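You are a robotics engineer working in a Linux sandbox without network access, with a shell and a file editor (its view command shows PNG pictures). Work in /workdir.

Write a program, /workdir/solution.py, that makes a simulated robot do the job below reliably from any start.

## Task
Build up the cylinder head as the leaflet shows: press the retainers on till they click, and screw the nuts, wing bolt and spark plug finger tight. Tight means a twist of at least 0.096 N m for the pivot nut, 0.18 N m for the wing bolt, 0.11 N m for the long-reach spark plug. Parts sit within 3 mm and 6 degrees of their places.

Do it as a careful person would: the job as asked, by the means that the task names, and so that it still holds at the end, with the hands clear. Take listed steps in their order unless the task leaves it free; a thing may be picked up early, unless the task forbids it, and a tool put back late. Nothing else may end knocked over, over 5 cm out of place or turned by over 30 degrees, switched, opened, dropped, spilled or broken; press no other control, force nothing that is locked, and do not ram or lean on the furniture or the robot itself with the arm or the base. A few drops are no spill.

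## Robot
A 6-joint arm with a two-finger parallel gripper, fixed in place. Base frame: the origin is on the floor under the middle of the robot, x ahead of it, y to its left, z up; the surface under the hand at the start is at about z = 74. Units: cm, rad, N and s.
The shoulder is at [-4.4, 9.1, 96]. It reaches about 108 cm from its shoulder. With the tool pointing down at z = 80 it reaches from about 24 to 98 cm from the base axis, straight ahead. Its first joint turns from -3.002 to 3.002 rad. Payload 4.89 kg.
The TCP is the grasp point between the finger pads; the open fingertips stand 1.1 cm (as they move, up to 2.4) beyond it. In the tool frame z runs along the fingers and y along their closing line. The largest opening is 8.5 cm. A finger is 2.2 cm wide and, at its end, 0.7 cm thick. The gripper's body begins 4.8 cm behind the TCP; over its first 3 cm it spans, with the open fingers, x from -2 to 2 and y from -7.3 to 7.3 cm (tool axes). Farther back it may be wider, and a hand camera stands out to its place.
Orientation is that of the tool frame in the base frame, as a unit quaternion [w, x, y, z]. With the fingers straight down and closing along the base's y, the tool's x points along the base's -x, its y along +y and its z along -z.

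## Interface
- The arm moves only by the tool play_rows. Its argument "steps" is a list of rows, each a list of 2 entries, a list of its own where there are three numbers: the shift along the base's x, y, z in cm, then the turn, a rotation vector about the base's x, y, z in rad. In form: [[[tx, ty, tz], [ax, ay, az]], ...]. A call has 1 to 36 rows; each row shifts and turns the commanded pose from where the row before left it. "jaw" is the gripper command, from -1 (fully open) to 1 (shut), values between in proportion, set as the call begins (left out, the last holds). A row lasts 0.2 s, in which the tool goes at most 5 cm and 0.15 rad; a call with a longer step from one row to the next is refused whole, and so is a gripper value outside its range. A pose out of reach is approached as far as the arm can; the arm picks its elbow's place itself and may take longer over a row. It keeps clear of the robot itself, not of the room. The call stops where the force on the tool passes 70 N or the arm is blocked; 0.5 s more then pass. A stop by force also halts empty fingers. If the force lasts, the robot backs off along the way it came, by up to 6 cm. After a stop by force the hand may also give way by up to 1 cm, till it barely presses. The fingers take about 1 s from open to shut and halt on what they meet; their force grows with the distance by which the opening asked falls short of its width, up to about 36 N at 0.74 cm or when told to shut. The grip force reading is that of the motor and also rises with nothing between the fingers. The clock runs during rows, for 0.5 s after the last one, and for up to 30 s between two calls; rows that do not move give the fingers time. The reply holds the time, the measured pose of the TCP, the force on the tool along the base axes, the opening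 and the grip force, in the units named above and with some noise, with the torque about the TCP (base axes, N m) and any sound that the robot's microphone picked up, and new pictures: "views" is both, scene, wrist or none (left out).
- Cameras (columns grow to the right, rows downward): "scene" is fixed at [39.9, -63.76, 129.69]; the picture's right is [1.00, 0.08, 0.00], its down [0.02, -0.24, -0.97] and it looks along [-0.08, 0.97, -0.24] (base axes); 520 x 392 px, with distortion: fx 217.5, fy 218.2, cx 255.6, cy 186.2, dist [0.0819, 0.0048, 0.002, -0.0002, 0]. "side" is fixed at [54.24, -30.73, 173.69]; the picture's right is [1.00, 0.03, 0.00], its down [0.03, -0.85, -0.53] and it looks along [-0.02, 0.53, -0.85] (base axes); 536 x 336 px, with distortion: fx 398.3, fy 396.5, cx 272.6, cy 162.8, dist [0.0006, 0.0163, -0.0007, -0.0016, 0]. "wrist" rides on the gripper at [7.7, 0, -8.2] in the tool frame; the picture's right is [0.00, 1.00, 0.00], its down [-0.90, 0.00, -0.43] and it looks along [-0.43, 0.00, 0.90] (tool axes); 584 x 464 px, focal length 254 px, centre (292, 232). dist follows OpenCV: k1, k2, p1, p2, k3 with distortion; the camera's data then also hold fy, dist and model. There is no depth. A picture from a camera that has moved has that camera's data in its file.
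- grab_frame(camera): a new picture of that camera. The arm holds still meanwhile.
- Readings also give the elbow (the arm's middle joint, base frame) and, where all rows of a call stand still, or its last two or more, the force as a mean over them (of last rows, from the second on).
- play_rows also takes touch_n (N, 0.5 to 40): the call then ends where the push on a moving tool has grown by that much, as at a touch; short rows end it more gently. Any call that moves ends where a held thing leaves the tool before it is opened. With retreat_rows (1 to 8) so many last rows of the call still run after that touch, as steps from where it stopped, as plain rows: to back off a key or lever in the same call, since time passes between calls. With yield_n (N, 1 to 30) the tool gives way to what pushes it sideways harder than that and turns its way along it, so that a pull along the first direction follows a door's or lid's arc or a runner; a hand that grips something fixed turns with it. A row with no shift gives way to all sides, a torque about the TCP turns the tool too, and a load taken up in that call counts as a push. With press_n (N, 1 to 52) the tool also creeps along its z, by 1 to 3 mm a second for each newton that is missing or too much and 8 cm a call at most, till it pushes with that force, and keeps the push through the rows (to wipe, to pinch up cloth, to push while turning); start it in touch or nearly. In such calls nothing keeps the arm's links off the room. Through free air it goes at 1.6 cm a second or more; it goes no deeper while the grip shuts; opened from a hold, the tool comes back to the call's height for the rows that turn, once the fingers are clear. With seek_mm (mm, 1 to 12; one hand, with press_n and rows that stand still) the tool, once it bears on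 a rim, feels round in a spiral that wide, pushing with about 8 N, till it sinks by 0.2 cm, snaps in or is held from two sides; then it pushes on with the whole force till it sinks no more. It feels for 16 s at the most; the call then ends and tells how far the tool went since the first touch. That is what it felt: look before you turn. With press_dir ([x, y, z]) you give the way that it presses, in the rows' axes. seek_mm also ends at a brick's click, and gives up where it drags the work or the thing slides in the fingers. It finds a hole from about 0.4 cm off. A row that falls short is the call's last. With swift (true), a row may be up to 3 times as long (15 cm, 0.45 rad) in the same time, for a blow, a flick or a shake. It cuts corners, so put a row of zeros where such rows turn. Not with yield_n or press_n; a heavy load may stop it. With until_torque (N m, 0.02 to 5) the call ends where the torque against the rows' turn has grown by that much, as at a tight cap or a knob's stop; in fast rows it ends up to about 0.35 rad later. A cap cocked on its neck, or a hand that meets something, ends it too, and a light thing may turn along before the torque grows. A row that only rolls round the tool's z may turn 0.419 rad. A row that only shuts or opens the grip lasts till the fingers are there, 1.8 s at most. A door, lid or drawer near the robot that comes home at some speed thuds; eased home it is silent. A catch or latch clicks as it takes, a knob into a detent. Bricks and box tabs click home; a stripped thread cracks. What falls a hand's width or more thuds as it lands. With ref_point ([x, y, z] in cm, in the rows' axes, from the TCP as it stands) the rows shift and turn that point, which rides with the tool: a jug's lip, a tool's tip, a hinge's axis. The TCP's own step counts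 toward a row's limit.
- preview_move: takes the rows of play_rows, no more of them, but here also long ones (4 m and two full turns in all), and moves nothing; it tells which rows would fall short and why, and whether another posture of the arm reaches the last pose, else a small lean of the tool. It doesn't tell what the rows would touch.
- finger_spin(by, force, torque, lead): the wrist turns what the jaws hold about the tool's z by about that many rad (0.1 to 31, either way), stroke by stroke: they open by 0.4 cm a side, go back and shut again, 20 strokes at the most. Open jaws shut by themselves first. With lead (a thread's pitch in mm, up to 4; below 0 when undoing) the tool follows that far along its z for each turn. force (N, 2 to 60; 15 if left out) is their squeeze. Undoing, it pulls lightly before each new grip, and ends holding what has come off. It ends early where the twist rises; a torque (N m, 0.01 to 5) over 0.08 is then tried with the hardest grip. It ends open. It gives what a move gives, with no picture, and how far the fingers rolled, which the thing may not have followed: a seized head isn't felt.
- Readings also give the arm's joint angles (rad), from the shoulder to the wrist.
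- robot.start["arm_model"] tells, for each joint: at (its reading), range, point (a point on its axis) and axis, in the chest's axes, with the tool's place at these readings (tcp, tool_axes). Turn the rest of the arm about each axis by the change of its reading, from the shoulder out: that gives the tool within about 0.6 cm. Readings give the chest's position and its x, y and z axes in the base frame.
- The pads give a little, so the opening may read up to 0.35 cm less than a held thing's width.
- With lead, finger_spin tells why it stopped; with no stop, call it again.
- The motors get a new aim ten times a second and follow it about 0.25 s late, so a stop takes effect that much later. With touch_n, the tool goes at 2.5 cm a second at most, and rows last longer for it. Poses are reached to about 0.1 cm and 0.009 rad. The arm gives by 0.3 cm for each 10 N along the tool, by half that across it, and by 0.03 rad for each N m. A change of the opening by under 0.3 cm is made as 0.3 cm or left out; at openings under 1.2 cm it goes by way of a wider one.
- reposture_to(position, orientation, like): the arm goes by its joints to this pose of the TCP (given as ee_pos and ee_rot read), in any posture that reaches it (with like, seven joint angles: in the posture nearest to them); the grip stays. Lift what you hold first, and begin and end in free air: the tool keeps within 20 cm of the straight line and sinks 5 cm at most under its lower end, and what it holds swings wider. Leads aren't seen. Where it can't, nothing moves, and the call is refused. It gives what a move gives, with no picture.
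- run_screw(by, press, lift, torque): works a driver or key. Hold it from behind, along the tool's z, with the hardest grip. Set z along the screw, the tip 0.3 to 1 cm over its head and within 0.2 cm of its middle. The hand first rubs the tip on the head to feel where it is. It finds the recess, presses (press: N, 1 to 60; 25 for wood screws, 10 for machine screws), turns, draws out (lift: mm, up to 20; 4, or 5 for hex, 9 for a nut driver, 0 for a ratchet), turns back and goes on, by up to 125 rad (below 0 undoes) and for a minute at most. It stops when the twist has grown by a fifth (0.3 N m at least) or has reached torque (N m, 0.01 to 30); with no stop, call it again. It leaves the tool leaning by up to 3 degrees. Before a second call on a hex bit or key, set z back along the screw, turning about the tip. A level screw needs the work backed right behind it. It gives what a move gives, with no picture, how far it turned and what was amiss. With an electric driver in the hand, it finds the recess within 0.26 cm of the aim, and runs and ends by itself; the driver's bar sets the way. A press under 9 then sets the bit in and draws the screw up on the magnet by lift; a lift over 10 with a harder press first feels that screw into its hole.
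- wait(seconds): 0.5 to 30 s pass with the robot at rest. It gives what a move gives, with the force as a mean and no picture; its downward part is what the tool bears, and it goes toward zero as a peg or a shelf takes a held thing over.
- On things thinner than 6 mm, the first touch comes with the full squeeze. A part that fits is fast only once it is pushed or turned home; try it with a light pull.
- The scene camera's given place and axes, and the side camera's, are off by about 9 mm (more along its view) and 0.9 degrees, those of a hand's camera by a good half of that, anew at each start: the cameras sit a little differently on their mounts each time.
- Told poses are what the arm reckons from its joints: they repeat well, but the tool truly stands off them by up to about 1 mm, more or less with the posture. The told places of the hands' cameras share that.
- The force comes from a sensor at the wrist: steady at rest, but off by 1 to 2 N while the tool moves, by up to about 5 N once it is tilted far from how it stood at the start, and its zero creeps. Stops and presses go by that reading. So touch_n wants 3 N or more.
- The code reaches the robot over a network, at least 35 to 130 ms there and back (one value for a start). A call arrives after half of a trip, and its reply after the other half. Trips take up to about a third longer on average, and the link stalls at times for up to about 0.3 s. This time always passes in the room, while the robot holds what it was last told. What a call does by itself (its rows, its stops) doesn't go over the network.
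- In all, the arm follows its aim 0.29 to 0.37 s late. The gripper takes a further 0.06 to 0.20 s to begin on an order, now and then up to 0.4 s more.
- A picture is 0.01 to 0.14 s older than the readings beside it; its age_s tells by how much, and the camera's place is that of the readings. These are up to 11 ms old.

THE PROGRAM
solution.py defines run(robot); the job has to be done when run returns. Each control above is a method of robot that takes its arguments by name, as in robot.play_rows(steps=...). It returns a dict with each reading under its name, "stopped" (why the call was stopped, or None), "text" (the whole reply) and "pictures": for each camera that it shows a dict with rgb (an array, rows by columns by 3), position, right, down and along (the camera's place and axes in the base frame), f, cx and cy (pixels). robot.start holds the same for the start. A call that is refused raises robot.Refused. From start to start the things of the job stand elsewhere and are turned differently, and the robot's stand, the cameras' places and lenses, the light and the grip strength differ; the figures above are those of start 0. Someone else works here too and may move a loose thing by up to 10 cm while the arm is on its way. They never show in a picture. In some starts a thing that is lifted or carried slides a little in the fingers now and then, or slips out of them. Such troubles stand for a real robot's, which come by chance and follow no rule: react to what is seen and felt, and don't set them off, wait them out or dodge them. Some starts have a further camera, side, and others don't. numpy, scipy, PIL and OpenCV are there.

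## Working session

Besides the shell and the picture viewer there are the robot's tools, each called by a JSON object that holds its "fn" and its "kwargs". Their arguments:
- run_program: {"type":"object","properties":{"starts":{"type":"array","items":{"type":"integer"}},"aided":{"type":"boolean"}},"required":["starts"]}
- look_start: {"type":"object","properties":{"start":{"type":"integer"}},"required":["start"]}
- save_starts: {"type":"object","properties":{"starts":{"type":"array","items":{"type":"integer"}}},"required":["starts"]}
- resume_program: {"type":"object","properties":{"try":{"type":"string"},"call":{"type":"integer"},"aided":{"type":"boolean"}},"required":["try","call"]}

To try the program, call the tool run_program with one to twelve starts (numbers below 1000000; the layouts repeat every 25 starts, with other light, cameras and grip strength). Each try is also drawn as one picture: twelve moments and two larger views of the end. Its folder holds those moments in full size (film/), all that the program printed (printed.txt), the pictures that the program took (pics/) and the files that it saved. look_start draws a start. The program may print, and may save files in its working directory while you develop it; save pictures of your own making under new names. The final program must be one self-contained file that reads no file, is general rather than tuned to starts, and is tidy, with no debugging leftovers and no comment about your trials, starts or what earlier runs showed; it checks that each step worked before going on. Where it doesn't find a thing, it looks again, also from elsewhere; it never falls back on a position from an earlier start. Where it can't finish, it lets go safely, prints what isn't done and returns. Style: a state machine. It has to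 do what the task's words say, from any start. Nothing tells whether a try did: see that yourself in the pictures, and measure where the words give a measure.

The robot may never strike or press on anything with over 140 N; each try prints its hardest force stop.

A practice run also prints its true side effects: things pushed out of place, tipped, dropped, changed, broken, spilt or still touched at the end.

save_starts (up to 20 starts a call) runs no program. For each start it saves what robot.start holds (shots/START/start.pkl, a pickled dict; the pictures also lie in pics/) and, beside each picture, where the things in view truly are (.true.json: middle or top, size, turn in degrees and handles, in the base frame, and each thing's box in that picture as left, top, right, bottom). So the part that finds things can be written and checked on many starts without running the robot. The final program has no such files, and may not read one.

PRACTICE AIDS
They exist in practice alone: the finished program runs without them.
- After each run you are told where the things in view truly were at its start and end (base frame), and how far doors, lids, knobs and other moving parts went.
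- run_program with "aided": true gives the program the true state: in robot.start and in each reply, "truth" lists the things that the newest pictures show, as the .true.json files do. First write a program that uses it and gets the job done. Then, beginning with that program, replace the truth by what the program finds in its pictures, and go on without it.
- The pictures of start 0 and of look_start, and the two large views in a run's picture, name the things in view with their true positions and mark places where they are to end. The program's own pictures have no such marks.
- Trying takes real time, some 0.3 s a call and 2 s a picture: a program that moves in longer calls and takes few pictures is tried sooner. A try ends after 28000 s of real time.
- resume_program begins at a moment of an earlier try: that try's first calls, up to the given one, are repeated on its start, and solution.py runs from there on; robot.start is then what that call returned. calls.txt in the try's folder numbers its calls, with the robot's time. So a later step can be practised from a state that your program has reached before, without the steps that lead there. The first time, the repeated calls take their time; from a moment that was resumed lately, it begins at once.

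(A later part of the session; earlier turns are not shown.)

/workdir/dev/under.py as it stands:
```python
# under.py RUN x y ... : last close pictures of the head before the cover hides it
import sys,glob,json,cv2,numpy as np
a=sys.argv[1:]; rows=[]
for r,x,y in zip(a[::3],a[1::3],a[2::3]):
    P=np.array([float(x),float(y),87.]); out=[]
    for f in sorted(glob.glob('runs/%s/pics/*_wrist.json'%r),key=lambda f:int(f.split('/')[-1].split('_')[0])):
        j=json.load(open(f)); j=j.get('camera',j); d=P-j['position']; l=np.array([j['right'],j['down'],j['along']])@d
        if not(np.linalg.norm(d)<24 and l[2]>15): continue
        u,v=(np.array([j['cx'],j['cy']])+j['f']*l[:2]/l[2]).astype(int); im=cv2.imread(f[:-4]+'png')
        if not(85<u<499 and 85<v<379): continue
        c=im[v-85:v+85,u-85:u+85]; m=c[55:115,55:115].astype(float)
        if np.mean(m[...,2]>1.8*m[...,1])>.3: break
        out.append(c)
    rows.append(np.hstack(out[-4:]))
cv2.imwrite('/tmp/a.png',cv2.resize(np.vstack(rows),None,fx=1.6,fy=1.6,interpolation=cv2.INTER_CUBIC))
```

{"fn": "run_program", "kwargs": {"starts": [2035,2037,2038,2041,2042,2044,2045,2048]}}

```text
start 2035: the program ran to its end; ended at 1900 s after 774 calls; force stops 0; side effects: none; picture: runs/063_start2035/film.png
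truly, at the start (base frame, cm): green valve spring middle [44.1, -30.3, 75.2], turned -43.0 degrees; push rod middle [69.0, -27.0, 79.2], turned -90.0 degrees; rocker arm middle [70.1, -21.5, 74.7], turned -71.0 degrees; green valve spring middle [78.0, -39.8, 75.2], turned -163.0 degrees; push rod middle [69.0, -31.5, 79.2], turned -90.0 degrees; rocker arm middle [38.3, -16.8, 74.7], turned -34.0 degrees; cork cover gasket middle [54.0, 16.0, 75.5], turned -90.0 degrees; red rocker cover middle [68.8, 17.4, 78.0], turned 37.0 degrees; spring retainer middle [84.1, -37.0, 74.5], turned -38.0 degrees; pivot nut middle [44.2, -15.5, 74.6], turned 95.0 degrees; spring retainer middle [76.0, -34.7, 74.5], turned 104.0 degrees; pivot nut middle [54.5, -27.2, 74.6], turned 84.0 degrees; wing bolt middle [59.6, -28.7, 74.7], turned 6.0 degrees; long-reach spark plug middle [51.6, -16.7, 75.0], turned 31.0 degrees
truly, at the end (base frame, cm): green valve spring middle [63.6, -7.6, 85.2], turned -14.0 degrees; push rod middle [58.6, -7.6, 82.7], turned -75.0 degrees; rocker arm middle [61.0, -7.6, 88.3], turned -90.0 degrees; green valve spring middle [63.6, -2.3, 85.2], turned -119.0 degrees; push rod middle [58.6, -2.4, 82.7], turned -60.0 degrees; rocker arm middle [61.0, -2.4, 88.3], turned -90.0 degrees; cork cover gasket middle [61.0, -5.0, 84.1], turned -91.0 degrees; red rocker cover middle [61.0, -5.0, 88.3], turned -90.0 degrees; spring retainer middle [63.6, -2.4, 86.7], turned -22.0 degrees; pivot nut middle [61.0, -7.6, 89.6], turned 145.0 degrees; spring retainer middle [63.6, -7.6, 86.7], turned 75.0 degrees; pivot nut middle [61.0, -2.4, 89.6], turned 75.0 degrees; wing bolt middle [61.0, -5.0, 89.6], turned 4.0 degrees; long-reach spark plug middle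 [61.0, -14.0, 84.6], turned -180.0 degrees; cylinder head leaflet middle [90.9, -7.0, 87.3], turned -90.0 degrees
The spring retainer clicked home.
The spring retainer clicked home.
The pivot nut is tight at 0.27 N m.
The pivot nut is tight at 0.35 N m.
The wing bolt is tight at 0.42 N m.
The spark plug is tight at 0.43 N m.
The cylinder head is built up.

start 2037: the program ran to its end; ended at 2168 s after 857 calls; force stops 0; side effects: none; picture: runs/063_start2037/film.png
truly, at the start (base frame, cm): green valve spring middle [70.6, 49.1, 75.2], turned 11.0 degrees; push rod middle [75.0, 36.8, 79.2], turned -45.0 degrees; rocker arm middle [82.2, 23.6, 74.7], turned 71.0 degrees; green valve spring middle [46.6, 39.3, 75.2], turned 139.0 degrees; push rod middle [78.1, 33.6, 79.2], turned -45.0 degrees; rocker arm middle [82.0, 12.1, 74.7], turned -3.0 degrees; cork cover gasket middle [34.2, 56.8, 75.5], turned -47.0 degrees; red rocker cover middle [38.4, 72.4, 78.0], turned 146.0 degrees; spring retainer middle [63.6, 53.5, 74.5], turned 115.0 degrees; spring retainer middle [74.9, 5.2, 74.5], turned 16.0 degrees; pivot nut middle [85.5, 4.8, 74.6], turned 139.0 degrees; wing bolt middle [52.1, 24.0, 74.7], turned 90.0 degrees; long-reach spark plug middle [72.1, 23.6, 75.0], turned 14.0 degrees
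truly, at the end (base frame, cm): green valve spring middle [53.7, 50.4, 85.2], turned 25.0 degrees; push rod middle [53.8, 43.1, 82.7], turned -30.0 degrees; rocker arm middle [55.6, 44.8, 88.3], turned -45.0 degrees; green valve spring middle [57.4, 46.7, 85.2], turned 3.0 degrees; push rod middle [50.2, 46.8, 82.7], turned -30.0 degrees; rocker arm middle [51.9, 48.5, 88.3], turned -45.0 degrees; cork cover gasket middle [53.7, 46.6, 84.1], turned -45.0 degrees; red rocker cover middle [53.8, 46.6, 88.3], turned 135.0 degrees; spring retainer middle [57.4, 46.7, 86.7], turned -124.0 degrees; spring retainer middle [53.7, 50.3, 86.7], turned 46.0 degrees; pivot nut middle [51.9, 48.5, 89.6], turned -98.0 degrees; wing bolt middle [53.7, 46.7, 89.6], turned 56.0 degrees; long-reach spark plug middle [60.1, 40.3, 84.6], turned 165.0 degrees; cylinder head leaflet middle [76.3, 66.4, 87.3], turned -45.0 degrees
Setback: the valve spring is not as it seemed.
Setback: the valve spring is not where it was.
The spring retainer clicked home.
The spring retainer clicked home.
The pivot nut is tight at 0.35 N m.
The pivot nut is tight at 0.37 N m.
The wing bolt is tight at 0.36 N m.
The spark plug is tight at 0.41 N m.
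The cylinder head is built up.

start 2038: the program ran to its end; ended at 1913 s after 754 calls; force stops 0; side effects: none; picture: runs/063_start2038/film.png
truly, at the start (base frame, cm): green valve spring middle [73.9, 16.1, 75.2], turned 147.0 degrees; push rod middle [82.0, 29.7, 79.2], turned -45.0 degrees; rocker arm middle [61.7, 56.6, 74.7], turned 26.0 degrees; green valve spring middle [53.8, 18.7, 75.2], turned -151.0 degrees; push rod middle [85.2, 26.5, 79.2], turned -45.0 degrees; rocker arm middle [60.2, 12.8, 74.7], turned 12.0 degrees; cork cover gasket middle [41.0, 49.5, 75.5], turned -45.0 degrees; red rocker cover middle [47.2, 28.4, 78.0], turned -99.0 degrees; spring retainer middle [86.2, -0.6, 74.5], turned -100.0 degrees; pivot nut middle [91.6, 27.0, 74.6], turned 146.0 degrees; spring retainer middle [79.0, 5.0, 74.5], turned -25.0 degrees; pivot nut middle [85.7, 10.1, 74.6], turned -144.0 degrees; wing bolt middle [80.1, 39.2, 74.7], turned 1.0 degrees; long-reach spark plug middle [61.2, 22.8, 75.0], turned -172.0 degrees
truly, at the end (base frame, cm): green valve spring middle [60.7, 43.3, 85.2], turned -168.0 degrees; push rod middle [61.0, 36.0, 82.7], turned -15.0 degrees; rocker arm middle [62.7, 37.7, 88.3], turned -44.0 degrees; green valve spring middle [64.5, 39.6, 85.2], turned -106.0 degrees; push rod middle [57.2, 39.7, 82.7], turned -13.0 degrees; rocker arm middle [58.9, 41.3, 88.3], turned -44.0 degrees; cork cover gasket middle [60.8, 39.5, 84.1], turned 135.0 degrees; red rocker cover middle [60.8, 39.7, 88.3], turned -45.0 degrees; spring retainer middle [60.8, 43.3, 86.7], turned -71.0 degrees; pivot nut middle [62.7, 37.8, 89.6], turned -170.0 degrees; spring retainer middle [64.5, 39.6, 86.7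], turned 5.0 degrees; pivot nut middle [59.0, 41.4, 89.6], turned -45.0 degrees; wing bolt middle [60.8, 39.6, 89.6], turned 49.0 degrees; long-reach spark plug middle [67.2, 33.2, 84.6], turned 164.0 degrees; cylinder head leaflet middle [83.3, 59.3, 87.3], turned -45.0 degrees
The spring retainer clicked home.
The spring retainer clicked home.
The pivot nut is tight at 0.34 N m.
The pivot nut is tight at 0.48 N m.
The wing bolt is tight at 0.35 N m.
The spark plug is tight at 0.51 N m.
The cylinder head is built up.

start 2041: the program ran to its end; ended at 1977 s after 790 calls; force stops 0; side effects: none; picture: runs/063_start2041/film.png
truly, at the start (base frame, cm): green valve spring middle [74.0, 22.4, 75.2], turned 6.0 degrees; push rod middle [71.4, 33.2, 79.2], turned -45.0 degrees; rocker arm middle [72.0, 2.1, 74.7], turned 115.0 degrees; green valve spring middle [64.1, 42.1, 75.2], turned -117.0 degrees; push rod middle [74.6, 30.1, 79.2], turned -45.0 degrees; rocker arm middle [35.4, 39.3, 74.7], turned -101.0 degrees; cork cover gasket middle [30.4, 53.0, 75.5], turned -45.0 degrees; red rocker cover middle [38.0, 71.8, 78.0], turned 4.0 degrees; spring retainer middle [76.3, 36.0, 74.5], turned 64.0 degrees; pivot nut middle [35.7, 22.4, 74.6], turned 2.0 degrees; spring retainer middle [64.4, 19.1, 74.5], turned 47.0 degrees; pivot nut middle [66.0, 32.3, 74.6], turned 87.0 degrees; wing bolt middle [48.9, 29.6, 74.7], turned 20.0 degrees; long-reach spark plug middle [76.1, 7.0, 75.0], turned -46.0 degrees; cylinder head leaflet middle [72.7, 62.8, 87.3], turned -45.0 degrees
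truly, at the end (base frame, cm): green valve spring middle [50.2, 46.8, 85.2], turned 52.0 degrees; push rod middle [50.3, 39.6, 82.7], turned -30.0 degrees; rocker arm middle [48.4, 44.9, 88.3], turned -45.0 degrees; green valve spring middle [53.9, 43.1, 85.2], turned -115.0 degrees; push rod middle [46.7, 43.2, 82.7], turned -15.0 degrees; rocker arm middle [52.1, 41.3, 88.3], turned -44.0 degrees; cork cover gasket middle [50.1, 43.1, 84.1], turned -45.0 degrees; red rocker cover middle [50.1, 43.2, 88.3], turned -45.0 degrees; spring retainer middle [53.9, 43.1, 86.7], turned -150.0 degrees; pivot nut middle [48.4, 45.0, 89.6], turned 22.0 degrees; spring retainer middle [50.2, 46.8, 86.7], turned 67.0 degrees; pivot nut middle [52.0, 41.3, 89.6], turned -163.0 degrees; wing bolt middle [50.2, 43.1, 89.6], turned 29.0 degrees; long-reach spark plug middle [56.6, 36.8, 84.6], turned -179.0 degrees; cylinder head leaflet middle [72.7, 62.8, 87.3], turned -45.0 degrees
The spring retainer clicked home.
The spring retainer clicked home.
Setback: the rocker arm does not sit right.
The pivot nut is tight at 0.25 N m.
The pivot nut is tight at 0.25 N m.
The wing bolt is tight at 0.39 N m.
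The spark plug is tight at 0.30 N m.
The cylinder head is built up.

start 2042: the program ran to its end; ended at 2410 s after 927 calls; force stops 0; side effects: none; picture: runs/063_start2042/film.png
truly, at the start (base frame, cm): green valve spring middle [52.3, 21.5, 75.2], turned 33.0 degrees; push rod middle [71.4, 40.3, 79.2], turned -45.0 degrees; rocker arm middle [46.4, 63.0, 74.7], turned -102.0 degrees; green valve spring middle [59.7, 29.1, 75.2], turned 81.0 degrees; push rod middle [74.6, 37.1, 79.2], turned -45.0 degrees; rocker arm middle [47.7, 26.2, 74.7], turned 132.0 degrees; cork cover gasket middle [30.9, 59.6, 75.5], turned -49.0 degrees; red rocker cover middle [49.0, 75.5, 78.0], turned -56.0 degrees; spring retainer middle [36.8, 18.7, 74.5], turned 16.0 degrees; pivot nut middle [63.4, 52.0, 74.6], turned 177.0 degrees; spring retainer middle [65.9, 36.6, 74.5], turned 68.0 degrees; pivot nut middle [42.7, 40.2, 74.6], turned 16.0 degrees; wing bolt middle [72.1, 21.7, 74.7], turned 70.0 degrees; long-reach spark plug middle [66.1, 40.5, 75.0], turned -131.0 degrees
truly, at the end (base frame, cm): green valve spring middle [50.2, 53.9, 85.2], turned 79.0 degrees; push rod middle [50.3, 46.7, 82.7], turned -30.0 degrees; rocker arm middle [52.0, 48.4, 88.3], turned -45.0 degrees; green valve spring middle [53.9, 50.2, 85.2], turned 80.0 degrees; push rod middle [46.7, 50.3, 82.7], turned -30.0 degrees; rocker arm middle [48.3, 52.1, 88.3], turned -46.0 degrees; cork cover gasket middle [50.1, 50.2, 84.1], turned -45.0 degrees; red rocker cover middle [50.3, 50.2, 88.3], turned -45.0 degrees; spring retainer middle [50.2, 53.9, 86.7], turned -171.0 degrees; pivot nut middle [48.4, 52.0, 89.6], turned 75.0 degrees; spring retainer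 middle [53.9, 50.2, 86.7], turned 38.0 degrees; pivot nut middle [52.0, 48.4, 89.6], turned 0.0 degrees; wing bolt middle [50.2, 50.2, 89.6], turned 53.0 degrees; long-reach spark plug middle [56.6, 43.8, 84.6], turned -136.0 degrees; cylinder head leaflet middle [78.8, 57.5, 87.3], turned -47.0 degrees
The spring retainer clicked home.
Setback: the part slipped out of the fingers.
Setback: the spring retainer is not where it was.
The spring retainer clicked home.
The pivot nut is tight at 0.40 N m.
The pivot nut is tight at 0.26 N m.
Setback: the part slipped out of the fingers.
Setback: the cover gasket is not where it was.
The wing bolt is tight at 0.38 N m.
The spark plug is tight at 0.35 N m.
The cylinder head is built up.

start 2044: the program ran to its end; ended at 2149 s after 838 calls; force stops 0; side effects: none; picture: runs/063_start2044/film.png
truly, at the start (base frame, cm): green valve spring middle [68.6, -0.1, 75.2], turned -51.0 degrees; push rod middle [82.0, 29.7, 79.2], turned -45.0 degrees; rocker arm middle [48.1, 33.0, 74.7], turned -29.0 degrees; green valve spring middle [95.7, 23.9, 75.2], turned -167.0 degrees; push rod middle [85.2, 26.5, 79.2], turned -45.0 degrees; rocker arm middle [76.4, 21.5, 74.7], turned -154.0 degrees; cork cover gasket middle [40.7, 50.4, 75.5], turned -42.0 degrees; red rocker cover middle [53.7, 60.3, 78.0], turned -115.0 degrees; spring retainer middle [82.8, 9.8, 74.5], turned 120.0 degrees; pivot nut middle [91.4, 29.2, 74.6], turned -15.0 degrees; spring retainer middle [81.0, 17.0, 74.5], turned -59.0 degrees; pivot nut middle [68.9, 52.1, 74.6], turned 24.0 degrees; wing bolt middle [58.5, 10.8, 74.7], turned 42.0 degrees; long-reach spark plug middle [88.8, 14.0, 75.0], turned -130.0 degrees
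truly, at the end (base frame, cm): green valve spring middle [60.8, 43.3, 85.2], turned 9.0 degrees; push rod middle [60.9, 36.0, 82.7], turned -15.0 degrees; rocker arm middle [62.6, 37.8, 88.3], turned -45.0 degrees; green valve spring middle [64.5, 39.6, 85.2], turned 29.0 degrees; push rod middle [57.2, 39.8, 82.7], turned -15.0 degrees; rocker arm middle [59.0, 41.4, 88.3], turned -44.0 degrees; cork cover gasket middle [60.8, 39.6, 84.1], turned -45.0 degrees; red rocker cover middle [60.7, 39.6, 88.3], turned 135.0 degrees; spring retainer middle [60.8, 43.3, 86.7], turned 149.0 degrees; pivot nut middle [59.0, 41.4, 89.6], turned 74.0 degrees; spring retainer middle [64.5, 39.6, 86.7], turned -42.0 degrees; pivot nut middle [62.7, 37.8, 89.6], turned 131.0 degrees; wing bolt middle [60.8, 39.6, 89.6], turned 53.0 degrees; long-reach spark plug middle [67.2, 33.2, 84.6], turned 164.0 degrees; cylinder head leaflet middle [83.6, 58.5, 87.3], turned -45.0 degrees
The spring retainer clicked home.
The spring retainer clicked home.
Setback: the rocker arm is not as it seemed.
Setback: the rocker arm is not where it was.
The pivot nut is tight at 0.40 N m.
The pivot nut is tight at 0.44 N m.
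The wing bolt is tight at 0.36 N m.
The spark plug is tight at 0.59 N m.
The cylinder head is built up.

start 2045: the program ran to its end; ended at 2030 s after 795 calls; force stops 0; side effects: none; picture: runs/063_start2045/film.png
truly, at the start (base frame, cm): green valve spring middle [55.5, -32.5, 75.2], turned -176.0 degrees; push rod middle [69.0, -17.0, 79.2], turned -90.0 degrees; rocker arm middle [75.5, -3.1, 74.7], turned 46.0 degrees; green valve spring middle [76.9, -14.3, 75.2], turned 91.0 degrees; push rod middle [69.0, -21.5, 79.2], turned -90.0 degrees; rocker arm middle [52.0, -11.9, 74.7], turned -142.0 degrees; cork cover gasket middle [53.9, 26.1, 75.5], turned -90.0 degrees; red rocker cover middle [73.0, 19.1, 78.0], turned 177.0 degrees; spring retainer middle [40.4, -15.1, 74.5], turned -142.0 degrees; pivot nut middle [71.7, -10.1, 74.6], turned 120.0 degrees; spring retainer middle [48.7, 3.4, 74.5], turned 180.0 degrees; pivot nut middle [64.7, -19.5, 74.6], turned -132.0 degrees; wing bolt middle [42.3, -22.1, 74.7], turned 89.0 degrees; long-reach spark plug middle [55.7, -25.2, 75.0], turned 174.0 degrees
truly, at the end (base frame, cm): green valve spring middle [63.7, 7.6, 85.2], turned -123.0 degrees; push rod middle [58.6, 2.5, 82.7], turned -77.0 degrees; rocker arm middle [61.0, 2.4, 88.3], turned -90.0 degrees; green valve spring middle [63.6, 2.4, 85.2], turned 92.0 degrees; push rod middle [58.7, 7.6, 82.7], turned -75.0 degrees; rocker arm middle [61.0, 7.7, 88.3], turned -91.0 degrees; cork cover gasket middle [60.9, 5.0, 84.1], turned -90.0 degrees; red rocker cover middle [61.0, 5.0, 88.3], turned 90.0 degrees; spring retainer middle [63.6, 7.6, 86.7], turned -108.0 degrees; pivot nut middle [61.0,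 2.4, 89.6], turned -143.0 degrees; spring retainer middle [63.6, 2.4, 86.7], turned 121.0 degrees; pivot nut middle [61.0, 7.6, 89.6], turned -78.0 degrees; wing bolt middle [61.0, 5.0, 89.6], turned 4.0 degrees; long-reach spark plug middle [61.0, -4.0, 84.6], turned 120.0 degrees; cylinder head leaflet middle [90.9, 3.0, 87.3], turned -90.0 degrees
Setback: the part slipped out of the fingers.
Setback: the spring retainer is not where it was.
The spring retainer clicked home.
The spring retainer clicked home.
The pivot nut is tight at 0.32 N m.
The pivot nut is tight at 0.49 N m.
The wing bolt is tight at 0.38 N m.
The spark plug is tight at 0.48 N m.
The cylinder head is built up.

start 2048: the program ran to its end; ended at 2003 s after 793 calls; force stops 0; side effects: none; picture: runs/063_start2048/film.png
truly, at the start (base frame, cm): green valve spring middle [54.4, -58.4, 75.2], turned 120.0 degrees; push rod middle [69.0, -37.0, 79.2], turned -90.0 degrees; rocker arm middle [79.4, -54.2, 74.7], turned -78.0 degrees; green valve spring middle [59.0, -34.9, 75.2], turned 164.0 degrees; push rod middle [69.0, -41.5, 79.2], turned -90.0 degrees; rocker arm middle [53.8, -49.9, 74.7], turned -101.0 degrees; cork cover gasket middle [53.8, 5.7, 75.5], turned -84.0 degrees; red rocker cover middle [71.6, 11.4, 78.0], turned 24.0 degrees; spring retainer middle [53.4, -39.9, 74.5], turned -64.0 degrees; pivot nut middle [66.2, -31.0, 74.6], turned -132.0 degrees; spring retainer middle [41.2, -51.5, 74.5], turned 126.0 degrees; pivot nut middle [77.3, -27.5, 74.6], turned -65.0 degrees; wing bolt middle [44.8, -35.0, 74.7], turned -16.0 degrees; long-reach spark plug middle [73.1, -43.0, 75.0], turned -25.0 degrees
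truly, at the end (base frame, cm): green valve spring middle [63.6, -12.3, 85.2], turned 180.0 degrees; push rod middle [58.6, -17.5, 82.7], turned -60.0 degrees; rocker arm middle [61.0, -12.3, 88.3], turned -90.0 degrees; green valve spring middle [63.6, -17.6, 85.2], turned 180.0 degrees; push rod middle [58.6, -12.4, 82.7], turned -59.0 degrees; rocker arm middle [61.0, -17.6, 88.3], turned -91.0 degrees; cork cover gasket middle [61.1, -15.0, 84.1], turned -90.0 degrees; red rocker cover middle [61.0, -15.0, 88.3], turned -89.0 degrees; spring retainer middle [63.6, -17.6, 86.7], turned -49.0 degrees; pivot nut middle [61.0, -17.6, 89.6], turned -44.0 degrees; spring retainer middle [63.6, -12.4, 86.7], turned 164.0 degrees; pivot nut middle [61.0, -12.4, 89.6], turned -98.0 degrees; wing bolt middle [61.0, -15.0, 89.6], turned 8.0 degrees; long-reach spark plug middle [61.0, -24.0, 84.6], turned 120.0 degrees; cylinder head leaflet middle [90.9, -17.0, 87.3], turned -90.0 degrees
The spring retainer clicked home.
The spring retainer clicked home.
The pivot nut is tight at 0.24 N m.
Setback: the part slipped out of the fingers.
Setback: the pivot nut is not where it was.
The pivot nut is tight at 0.30 N m.
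The wing bolt is tight at 0.35 N m.
The spark plug is tight at 0.45 N m.
The cylinder head is built up.
```

{"fn": "run_program", "kwargs": {"starts": [2050,2052,2053,2054,2055,2056,2057,2059]}}

```text
start 2050: the program ran to its end; ended at 1969 s after 790 calls; force stops 0; side effects: none; picture: runs/064_start2050/film.png
truly, at the start (base frame, cm): green valve spring middle [75.7, 4.5, 75.2], turned 123.0 degrees; push rod middle [75.0, 29.7, 79.2], turned -45.0 degrees; rocker arm middle [62.8, 48.8, 74.7], turned -51.0 degrees; green valve spring middle [35.9, 28.8, 75.2], turned -144.0 degrees; push rod middle [78.1, 26.5, 79.2], turned -45.0 degrees; rocker arm middle [68.6, 42.4, 74.7], turned 113.0 degrees; cork cover gasket middle [33.3, 50.0, 75.5], turned -46.0 degrees; red rocker cover middle [39.6, 67.1, 78.0], turned 28.0 degrees; spring retainer middle [66.8, 20.0, 74.5], turned -3.0 degrees; pivot nut middle [68.6, 26.3, 74.6], turned 177.0 degrees; spring retainer middle [65.8, 30.2, 74.5], turned -15.0 degrees; pivot nut middle [72.4, 22.2, 74.6], turned -101.0 degrees; wing bolt middle [90.0, 22.8, 74.7], turned 177.0 degrees; long-reach spark plug middle [81.7, 6.2, 75.0], turned -138.0 degrees
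truly, at the end (base frame, cm): green valve spring middle [53.8, 43.3, 85.2], turned -178.0 degrees; push rod middle [53.9, 36.1, 82.7], turned -16.0 degrees; rocker arm middle [55.5, 37.7, 88.3], turned -45.0 degrees; green valve spring middle [57.4, 39.6, 85.2], turned -147.0 degrees; push rod middle [50.1, 39.7, 82.7], turned -16.0 degrees; rocker arm middle [51.9, 41.4, 88.3], turned -45.0 degrees; cork cover gasket middle [53.7, 39.5, 84.1], turned -45.0 degrees; red rocker cover middle [53.7, 39.6, 88.3], turned -45.0 degrees; spring retainer middle [53.7, 43.3, 86.7], turned 12.0 degrees; pivot nut middle [55.6, 37.8, 89.6], turned -108.0 degrees; spring retainer middle [57.4, 39.6, 86.7], turned -119.0 degrees; pivot nut middle [51.9, 41.4, 89.6], turned 17.0 degrees; wing bolt middle [53.7, 39.6, 89.6], turned 66.0 degrees; long-reach spark plug middle [60.1, 33.2, 84.6], turned 164.0 degrees; cylinder head leaflet middle [76.7, 57.1, 87.3], turned -45.0 degrees
The spring retainer clicked home.
The spring retainer clicked home.
The pivot nut is tight at 0.28 N m.
The pivot nut is tight at 0.38 N m.
The wing bolt is tight at 0.34 N m.
The spark plug is tight at 0.43 N m.
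The cylinder head is built up.

start 2052: the program ran to its end; ended at 2620 s after 1042 calls; force stops 0; side effects: none; picture: runs/064_start2052/film.png
truly, at the start (base frame, cm): green valve spring middle [79.4, -42.8, 75.2], turned 48.0 degrees; push rod middle [69.0, -27.0, 79.2], turned -90.0 degrees; rocker arm middle [45.3, -17.0, 74.7], turned 118.0 degrees; green valve spring middle [73.1, -4.9, 75.2], turned -130.0 degrees; push rod middle [69.0, -31.5, 79.2], turned -90.0 degrees; rocker arm middle [61.2, -24.1, 74.7], turned 93.0 degrees; cork cover gasket middle [54.0, 16.0, 75.5], turned -90.0 degrees; red rocker cover middle [76.7, 23.7, 78.0], turned 103.0 degrees; spring retainer middle [53.5, -22.1, 74.5], turned 133.0 degrees; pivot nut middle [51.0, -31.8, 74.6], turned -88.0 degrees; spring retainer middle [58.0, -38.2, 74.5], turned -149.0 degrees; pivot nut middle [36.8, -19.3, 74.6], turned 73.0 degrees; wing bolt middle [57.9, -59.2, 74.7], turned -139.0 degrees; long-reach spark plug middle [46.1, -46.0, 75.0], turned -77.0 degrees
truly, at the end (base frame, cm): green valve spring middle [63.6, -2.4, 85.2], turned 91.0 degrees; push rod middle [58.6, -7.6, 82.7], turned -75.0 degrees; rocker arm middle [61.0, -2.4, 88.3], turned -90.0 degrees; green valve spring middle [63.6, -7.7, 85.2], turned -85.0 degrees; push rod middle [58.6, -2.4, 82.7], turned -60.0 degrees; rocker arm middle [61.0, -7.6, 88.3], turned -90.0 degrees; cork cover gasket middle [61.0, -5.0, 84.1], turned -90.0 degrees; red rocker cover middle [61.0, -5.0, 88.3], turned -90.0 degrees; spring retainer middle [63.6, -7.6, 86.7], turned 131.0 degrees; pivot nut middle [61.0, -2.4, 89.6], turned -45.0 degrees; spring retainer middle [63.6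, -2.4, 86.7], turned -134.0 degrees; pivot nut middle [61.0, -7.6, 89.6], turned 135.0 degrees; wing bolt middle [61.0, -5.0, 89.6], turned -31.0 degrees; long-reach spark plug middle [61.0, -14.0, 84.6], turned 119.0 degrees; cylinder head leaflet middle [88.5, -10.0, 87.3], turned -85.0 degrees
The spring retainer clicked home.
The spring retainer clicked home.
Setback: the part slipped out of the fingers.
Setback: the rocker arm is not where it was.
Setback: the part slipped out of the fingers.
Setback: the rocker arm is not where it was.
The pivot nut is tight at 0.27 N m.
The pivot nut is tight at 0.31 N m.
Setback: the part slipped out of the fingers.
Setback: the rocker cover is not where it was.
The wing bolt is tight at 0.35 N m.
The spark plug is tight at 0.32 N m.
The cylinder head is built up.

start 2053: the program ran to its end; ended at 2298 s after 901 calls; force stops 0; side effects: none; picture: runs/064_start2053/film.png
truly, at the start (base frame, cm): green valve spring middle [39.8, -5.4, 75.2], turned 104.0 degrees; push rod middle [69.0, -32.0, 79.2], turned -90.0 degrees; rocker arm middle [41.6, -38.1, 74.7], turned -180.0 degrees; green valve spring middle [51.5, -22.4, 75.2], turned 40.0 degrees; push rod middle [69.0, -36.5, 79.2], turned -90.0 degrees; rocker arm middle [74.9, -47.4, 74.7], turned -139.0 degrees; cork cover gasket middle [54.3, 11.0, 75.5], turned -90.0 degrees; red rocker cover middle [72.6, 14.1, 78.0], turned 128.0 degrees; spring retainer middle [54.0, -55.0, 74.5], turned -94.0 degrees; pivot nut middle [48.1, -9.2, 74.6], turned -81.0 degrees; spring retainer middle [42.7, -16.4, 74.5], turned 36.0 degrees; pivot nut middle [58.5, -39.2, 74.6], turned -91.0 degrees; wing bolt middle [44.2, -49.3, 74.7],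 turned -150.0 degrees; long-reach spark plug middle [67.9, -14.7, 75.8], turned -175.0 degrees; cylinder head leaflet middle [88.0, -19.2, 87.3], turned -88.0 degrees
truly, at the end (base frame, cm): green valve spring middle [63.6, -7.4, 85.2], turned 134.0 degrees; push rod middle [58.6, -12.6, 82.7], turned -58.0 degrees; rocker arm middle [61.0, -12.6, 88.3], turned -90.0 degrees; green valve spring middle [63.6, -12.6, 85.2], turned 40.0 degrees; push rod middle [58.6, -7.4, 82.7], turned -57.0 degrees; rocker arm middle [61.0, -7.4, 88.3], turned -90.0 degrees; cork cover gasket middle [61.0, -10.0, 84.1], turned 90.0 degrees; red rocker cover middle [61.1, -10.0, 88.3], turned 90.0 degrees; spring retainer middle [63.6, -7.4, 86.7], turned -63.0 degrees; pivot nut middle [61.0, -12.6, 89.6], turned -39.0 degrees; spring retainer middle [63.6, -12.6, 86.7], turned 39.0 degrees; pivot nut middle [61.0, -7.4, 89.6], turned 25.0 degrees; wing bolt middle [61.0, -10.0, 89.6], turned -174.0 degrees; long-reach spark plug middle [61.0, -19.0, 84.6], turned 178.0 degrees; cylinder head leaflet middle [88.0, -19.2, 87.3], turned -88.0 degrees
The spring retainer clicked home.
The spring retainer clicked home.
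The pivot nut is tight at 0.33 N m.
The pivot nut is tight at 0.41 N m.
Setback: the part slipped out of the fingers.
Setback: the cover gasket is not where it was.
The wing bolt is tight at 0.37 N m.
Setback: the part slipped out of the fingers.
Setback: the spark plug is not where it was.
The spark plug is tight at 0.58 N m.
The cylinder head is built up.

start 2054: the program ran to its end; ended at 2085 s after 848 calls; force stops 0; side effects: none; picture: runs/064_start2054/film.png
truly, at the start (base frame, cm): green valve spring middle [50.0, 64.5, 75.2], turned 147.0 degrees; push rod middle [64.3, 40.3, 79.2], turned -45.0 degrees; rocker arm middle [68.2, 21.9, 74.7], turned 65.0 degrees; green valve spring middle [59.9, 46.2, 75.2], turned 112.0 degrees; push rod middle [67.5, 37.1, 79.2], turned -45.0 degrees; rocker arm middle [41.3, 30.7, 74.7], turned -103.0 degrees; cork cover gasket middle [23.3, 60.1, 75.5], turned -45.0 degrees; red rocker cover middle [35.4, 69.7, 78.0], turned 25.0 degrees; spring retainer middle [51.9, 25.4, 74.5], turned -97.0 degrees; pivot nut middle [70.0, 14.6, 74.6], turned -90.0 degrees; spring retainer middle [62.6, 27.5, 74.5], turned -71.0 degrees; pivot nut middle [80.1, 41.9, 74.6], turned -135.0 degrees; wing bolt middle [55.4, 36.6, 74.7], turned 125.0 degrees; long-reach spark plug middle [66.6, 32.6, 75.0], turned 35.0 degrees
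truly, at the end (base frame, cm): green valve spring middle [46.8, 50.2, 85.2], turned 162.0 degrees; push rod middle [43.3, 46.6, 82.7], turned -33.0 degrees; rocker arm middle [41.2, 52.1, 88.3], turned -42.0 degrees; green valve spring middle [43.1, 53.9, 85.2], turned 157.0 degrees; push rod middle [39.6, 50.4, 82.7], turned -29.0 degrees; rocker arm middle [45.0, 48.4, 88.3], turned -45.0 degrees; cork cover gasket middle [43.1, 50.2, 84.1], turned -45.0 degrees; red rocker cover middle [43.2, 50.2, 88.3], turned -45.0 degrees; spring retainer middle [46.8, 50.2, 86.7], turned -81.0 degrees; pivot nut middle [41.3, 52.0, 89.6], turned -46.0 degrees; spring retainer middle [43.1, 53.9, 86.7], turned -57.0 degrees; pivot nut middle [45.0, 48.4, 89.6], turned -105.0 degrees; wing bolt middle [43.1, 50.2, 89.6], turned 144.0 degrees; long-reach spark plug middle [49.5, 43.8, 84.6], turned 164.0 degrees; cylinder head leaflet middle [65.7, 69.9, 87.3], turned -45.0 degrees
The spring retainer clicked home.
The spring retainer clicked home.
Setback: the rocker arm does not sit right.
Setback: the rocker arm does not sit right.
The pivot nut is tight at 0.47 N m.
The pivot nut is tight at 0.53 N m.
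The wing bolt is tight at 0.35 N m.
The spark plug is tight at 0.44 N m.
The cylinder head is built up.

start 2055: the program ran to its end; ended at 1885 s after 762 calls; force stops 0; side effects: none; picture: runs/064_start2055/film.png
truly, at the start (base frame, cm): green valve spring middle [42.7, 34.1, 75.2], turned 114.0 degrees; push rod middle [67.9, 36.8, 79.2], turned -45.0 degrees; rocker arm middle [55.2, 56.4, 74.7], turned 40.0 degrees; green valve spring middle [29.0, 43.4, 75.2], turned 16.0 degrees; push rod middle [71.1, 33.6, 79.2], turned -45.0 degrees; rocker arm middle [63.2, 52.1, 74.7], turned 34.0 degrees; cork cover gasket middle [26.6, 57.3, 75.5], turned -40.0 degrees; red rocker cover middle [29.1, 76.6, 78.0], turned 60.0 degrees; spring retainer middle [67.9, 43.5, 74.5], turned 10.0 degrees; pivot nut middle [69.6, 19.3, 74.6], turned -99.0 degrees; spring retainer middle [52.8, 27.3, 74.5], turned -50.0 degrees; pivot nut middle [61.4, 36.8, 74.6], turned -135.0 degrees; wing bolt middle [73.6, 45.7, 74.7], turned -136.0 degrees; long-reach spark plug middle [66.6, 14.8, 75.0], turned 27.0 degrees
truly, at the end (base frame, cm): green valve spring middle [50.4, 46.7, 85.2], turned 100.0 degrees; push rod middle [46.8, 43.1, 82.7], turned -30.0 degrees; rocker arm middle [48.5, 44.8, 88.3], turned -45.0 degrees; green valve spring middle [46.7, 50.4, 85.2], turned 17.0 degrees; push rod middle [43.1, 46.9, 82.7], turned -30.0 degrees; rocker arm middle [44.8, 48.5, 88.3], turned -45.0 degrees; cork cover gasket middle [46.7, 46.7, 84.1], turned -45.0 degrees; red rocker cover middle [46.7, 46.8, 88.3], turned -45.0 degrees; spring retainer middle [46.7, 50.3, 86.7], turned 25.0 degrees; pivot nut middle [44.8, 48.5, 89.6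], turned 26.0 degrees; spring retainer middle [50.3, 46.7, 86.7], turned -49.0 degrees; pivot nut middle [48.5, 44.8, 89.6], turned -38.0 degrees; wing bolt middle [46.7, 46.7, 89.6], turned -140.0 degrees; long-reach spark plug middle [53.0, 40.3, 84.6], turned 166.0 degrees; cylinder head leaflet middle [69.2, 66.4, 87.3], turned -45.0 degrees
The spring retainer clicked home.
The spring retainer clicked home.
The pivot nut is tight at 0.38 N m.
The pivot nut is tight at 0.23 N m.
The wing bolt is tight at 0.35 N m.
The spark plug is tight at 0.42 N m.
The cylinder head is built up.

start 2056: the program ran to its end; ended at 1983 s after 838 calls; force stops 0; side effects: none; picture: runs/064_start2056/film.png
truly, at the start (base frame, cm): green valve spring middle [72.3, 23.7, 75.2], turned -1.0 degrees; push rod middle [75.0, 36.8, 79.2], turned -45.0 degrees; rocker arm middle [45.7, 37.5, 74.7], turned 4.0 degrees; green valve spring middle [83.1, 13.6, 75.2], turned -58.0 degrees; push rod middle [78.1, 33.6, 79.2], turned -45.0 degrees; rocker arm middle [96.1, 26.7, 74.7], turned 164.0 degrees; cork cover gasket middle [33.9, 56.6, 75.5], turned -45.0 degrees; red rocker cover middle [48.8, 65.3, 78.0], turned -151.0 degrees; spring retainer middle [71.8, 49.7, 74.5], turned -34.0 degrees; pivot nut middle [64.9, 35.9, 74.6], turned 39.0 degrees; spring retainer middle [89.3, 37.2, 74.5], turned -104.0 degrees; pivot nut middle [66.5, 3.7, 74.6], turned -130.0 degrees; wing bolt middle [63.4, 26.6, 74.7], turned -63.0 degrees; long-reach spark plug middle [63.2, 11.2, 75.0], turned 128.0 degrees
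truly, at the end (base frame, cm): green valve spring middle [57.4, 46.6, 85.2], turned 14.0 degrees; push rod middle [53.9, 43.1, 82.7], turned -30.0 degrees; rocker arm middle [55.6, 44.8, 88.3], turned -45.0 degrees; green valve spring middle [53.7, 50.4, 85.2], turned -12.0 degrees; push rod middle [50.2, 46.8, 82.7], turned -30.0 degrees; rocker arm middle [51.9, 48.4, 88.3], turned -45.0 degrees; cork cover gasket middle [53.8, 46.7, 84.1], turned -45.0 degrees; red rocker cover middle [53.8, 46.7, 88.3], turned 135.0 degrees; spring retainer middle [57.4, 46.7, 86.7], turned -43.0 degrees; pivot nut middle [55.6, 44.8, 89.6], turned 17.0 degrees; spring retainer middle [53.7, 50.3, 86.7], turned -105.0 degrees; pivot nut middle [51.9, 48.5, 89.6], turned -37.0 degrees; wing bolt middle [53.7, 46.7, 89.6], turned 57.0 degrees; long-reach spark plug middle [60.1, 40.3, 84.6], turned 165.0 degrees; cylinder head leaflet middle [75.4, 65.4, 87.3], turned -44.0 degrees
The spring retainer clicked home.
The spring retainer clicked home.
The pivot nut is tight at 0.27 N m.
The pivot nut is tight at 0.35 N m.
The wing bolt is tight at 0.39 N m.
The spark plug is tight at 0.35 N m.
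The cylinder head is built up.

start 2057: the program ran to its end; ended at 2005 s after 823 calls; force stops 0; side effects: none; picture: runs/064_start2057/film.png
truly, at the start (base frame, cm): green valve spring middle [60.2, 37.8, 75.2], turned -6.0 degrees; push rod middle [75.0, 43.8, 79.2], turned -45.0 degrees; rocker arm middle [60.8, 63.6, 74.7], turned 72.0 degrees; green valve spring middle [64.7, 42.4, 75.2], turned -140.0 degrees; push rod middle [78.1, 40.7, 79.2], turned -45.0 degrees; rocker arm middle [72.5, 27.8, 74.7], turned -108.0 degrees; cork cover gasket middle [33.8, 63.9, 75.5], turned -41.0 degrees; red rocker cover middle [47.6, 71.6, 78.0], turned 169.0 degrees; spring retainer middle [45.3, 45.5, 74.5], turned 33.0 degrees; pivot nut middle [76.9, 54.7, 74.6], turned 174.0 degrees; spring retainer middle [70.5, 53.7, 74.5], turned -131.0 degrees; pivot nut middle [50.8, 41.2, 74.6], turned -9.0 degrees; wing bolt middle [53.7, 19.7, 74.7], turned -136.0 degrees; long-reach spark plug middle [55.9, 25.8, 75.0], turned 59.0 degrees
truly, at the end (base frame, cm): green valve spring middle [53.7, 57.5, 85.2], turned 10.0 degrees; push rod middle [53.8, 50.2, 82.7], turned -30.0 degrees; rocker arm middle [55.5, 51.9, 88.3], turned -44.0 degrees; green valve spring middle [57.4, 53.8, 85.2], turned 130.0 degrees; push rod middle [50.2, 53.9, 82.7], turned -29.0 degrees; rocker arm middle [51.9, 55.6, 88.3], turned -45.0 degrees; cork cover gasket middle [53.6, 53.8, 84.1], turned -45.0 degrees; red rocker cover middle [53.7, 53.8, 88.3], turned 135.0 degrees; spring retainer middle [57.4, 53.7, 86.7], turned 19.0 degrees; pivot nut middle [51.9, 55.6, 89.6], turned -165.0 degrees; spring retainer middle [53.7, 57.4, 86.7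], turned -116.0 degrees; pivot nut middle [55.6, 51.9, 89.6], turned -59.0 degrees; wing bolt middle [53.7, 53.7, 89.6], turned 146.0 degrees; long-reach spark plug middle [60.1, 47.4, 84.6], turned 166.0 degrees; cylinder head leaflet middle [76.3, 73.4, 87.3], turned -45.0 degrees
The spring retainer clicked home.
The spring retainer clicked home.
The pivot nut is tight at 0.41 N m.
The pivot nut is tight at 0.34 N m.
Setback: the rocker cover is not where it was.
The wing bolt is tight at 0.39 N m.
The spark plug is tight at 0.33 N m.
The cylinder head is built up.

start 2059: the program ran to its end; ended at 2252 s after 916 calls; force stops 0; side effects: none; picture: runs/064_start2059/film.png
truly, at the start (base frame, cm): green valve spring middle [72.2, 8.2, 75.2], turned -72.0 degrees; push rod middle [69.0, -22.0, 79.2], turned -90.0 degrees; rocker arm middle [46.2, 3.1, 74.7], turned -170.0 degrees; green valve spring middle [64.6, 11.9, 75.2], turned -109.0 degrees; push rod middle [69.0, -26.5, 79.2], turned -90.0 degrees; rocker arm middle [73.8, -10.9, 74.7], turned 82.0 degrees; cork cover gasket middle [54.0, 21.0, 75.5], turned -90.0 degrees; red rocker cover middle [71.3, 24.5, 78.0], turned 70.0 degrees; spring retainer middle [66.2, -47.9, 74.5], turned 147.0 degrees; pivot nut middle [56.5, -36.9, 74.6], turned -108.0 degrees; spring retainer middle [74.7, -17.0, 74.5], turned 22.0 degrees; pivot nut middle [49.2, -25.2, 74.6], turned 28.0 degrees; wing bolt middle [58.2, -27.7, 74.7], turned -3.0 degrees; long-reach spark plug middle [62.3, -30.5, 75.3], turned 87.0 degrees
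truly, at the end (base frame, cm): green valve spring middle [63.6, 2.6, 85.2], turned -57.0 degrees; push rod middle [58.6, -2.6, 82.7], turned -75.0 degrees; rocker arm middle [60.9, -2.6, 88.3], turned -90.0 degrees; green valve spring middle [63.6, -2.5, 85.2], turned -50.0 degrees; push rod middle [58.7, 2.6, 82.7], turned -75.0 degrees; rocker arm middle [61.0, 2.7, 88.3], turned -90.0 degrees; cork cover gasket middle [61.0, 0.0, 84.1], turned -90.0 degrees; red rocker cover middle [61.0, 0.0, 88.3], turned 90.0 degrees; spring retainer middle [63.6, 2.6, 86.7], turned 165.0 degrees; pivot nut middle [61.0, 2.6, 89.6], turned -105.0 degrees; spring retainer middle [63.6, -2.6, 86.7], turned 21.0 degrees; pivot nut middle [61.0, -2.6, 89.6], turned 15.0 degrees; wing bolt middle [61.0, 0.0, 89.6], turned 170.0 degrees; long-reach spark plug middle [61.0, -9.0, 84.6], turned 119.0 degrees; cylinder head leaflet middle [90.9, -2.0, 87.3], turned -90.0 degrees
The spring retainer clicked home.
The spring retainer clicked home.
Setback: the fingers did not close on the rocker arm.
Setback: the rocker arm is not where it was.
The pivot nut is tight at 0.46 N m.
The pivot nut is tight at 0.39 N m.
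The wing bolt is tight at 0.39 N m.
The spark plug is tight at 0.55 N m.
The cylinder head is built up.
```

```bash
cd /workdir && cmp solution.py dev/sol_062.py && echo same && wc -l solution.py && python dev/under.py 063_start2037 53.7 46.7; ls -la /tmp/a.png; grep -n -i -E "open\(|pickle|truth|imwrite|np\.save" solution.py | head
```

```text
same
2448 solution.py
-rw-r--r-- 1 agent agent 450616 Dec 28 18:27 /tmp/a.png
```

View /tmp/a.png

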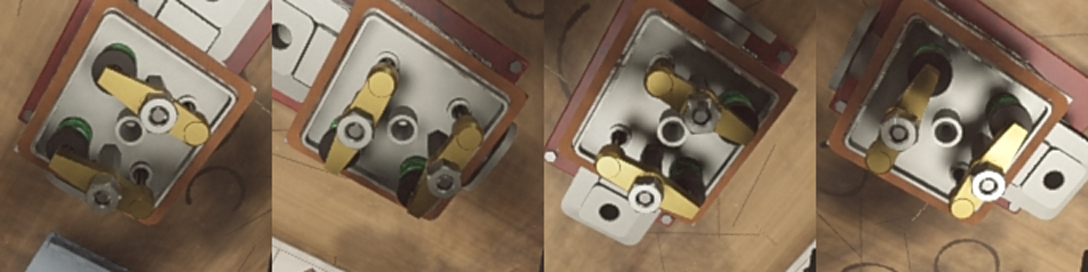

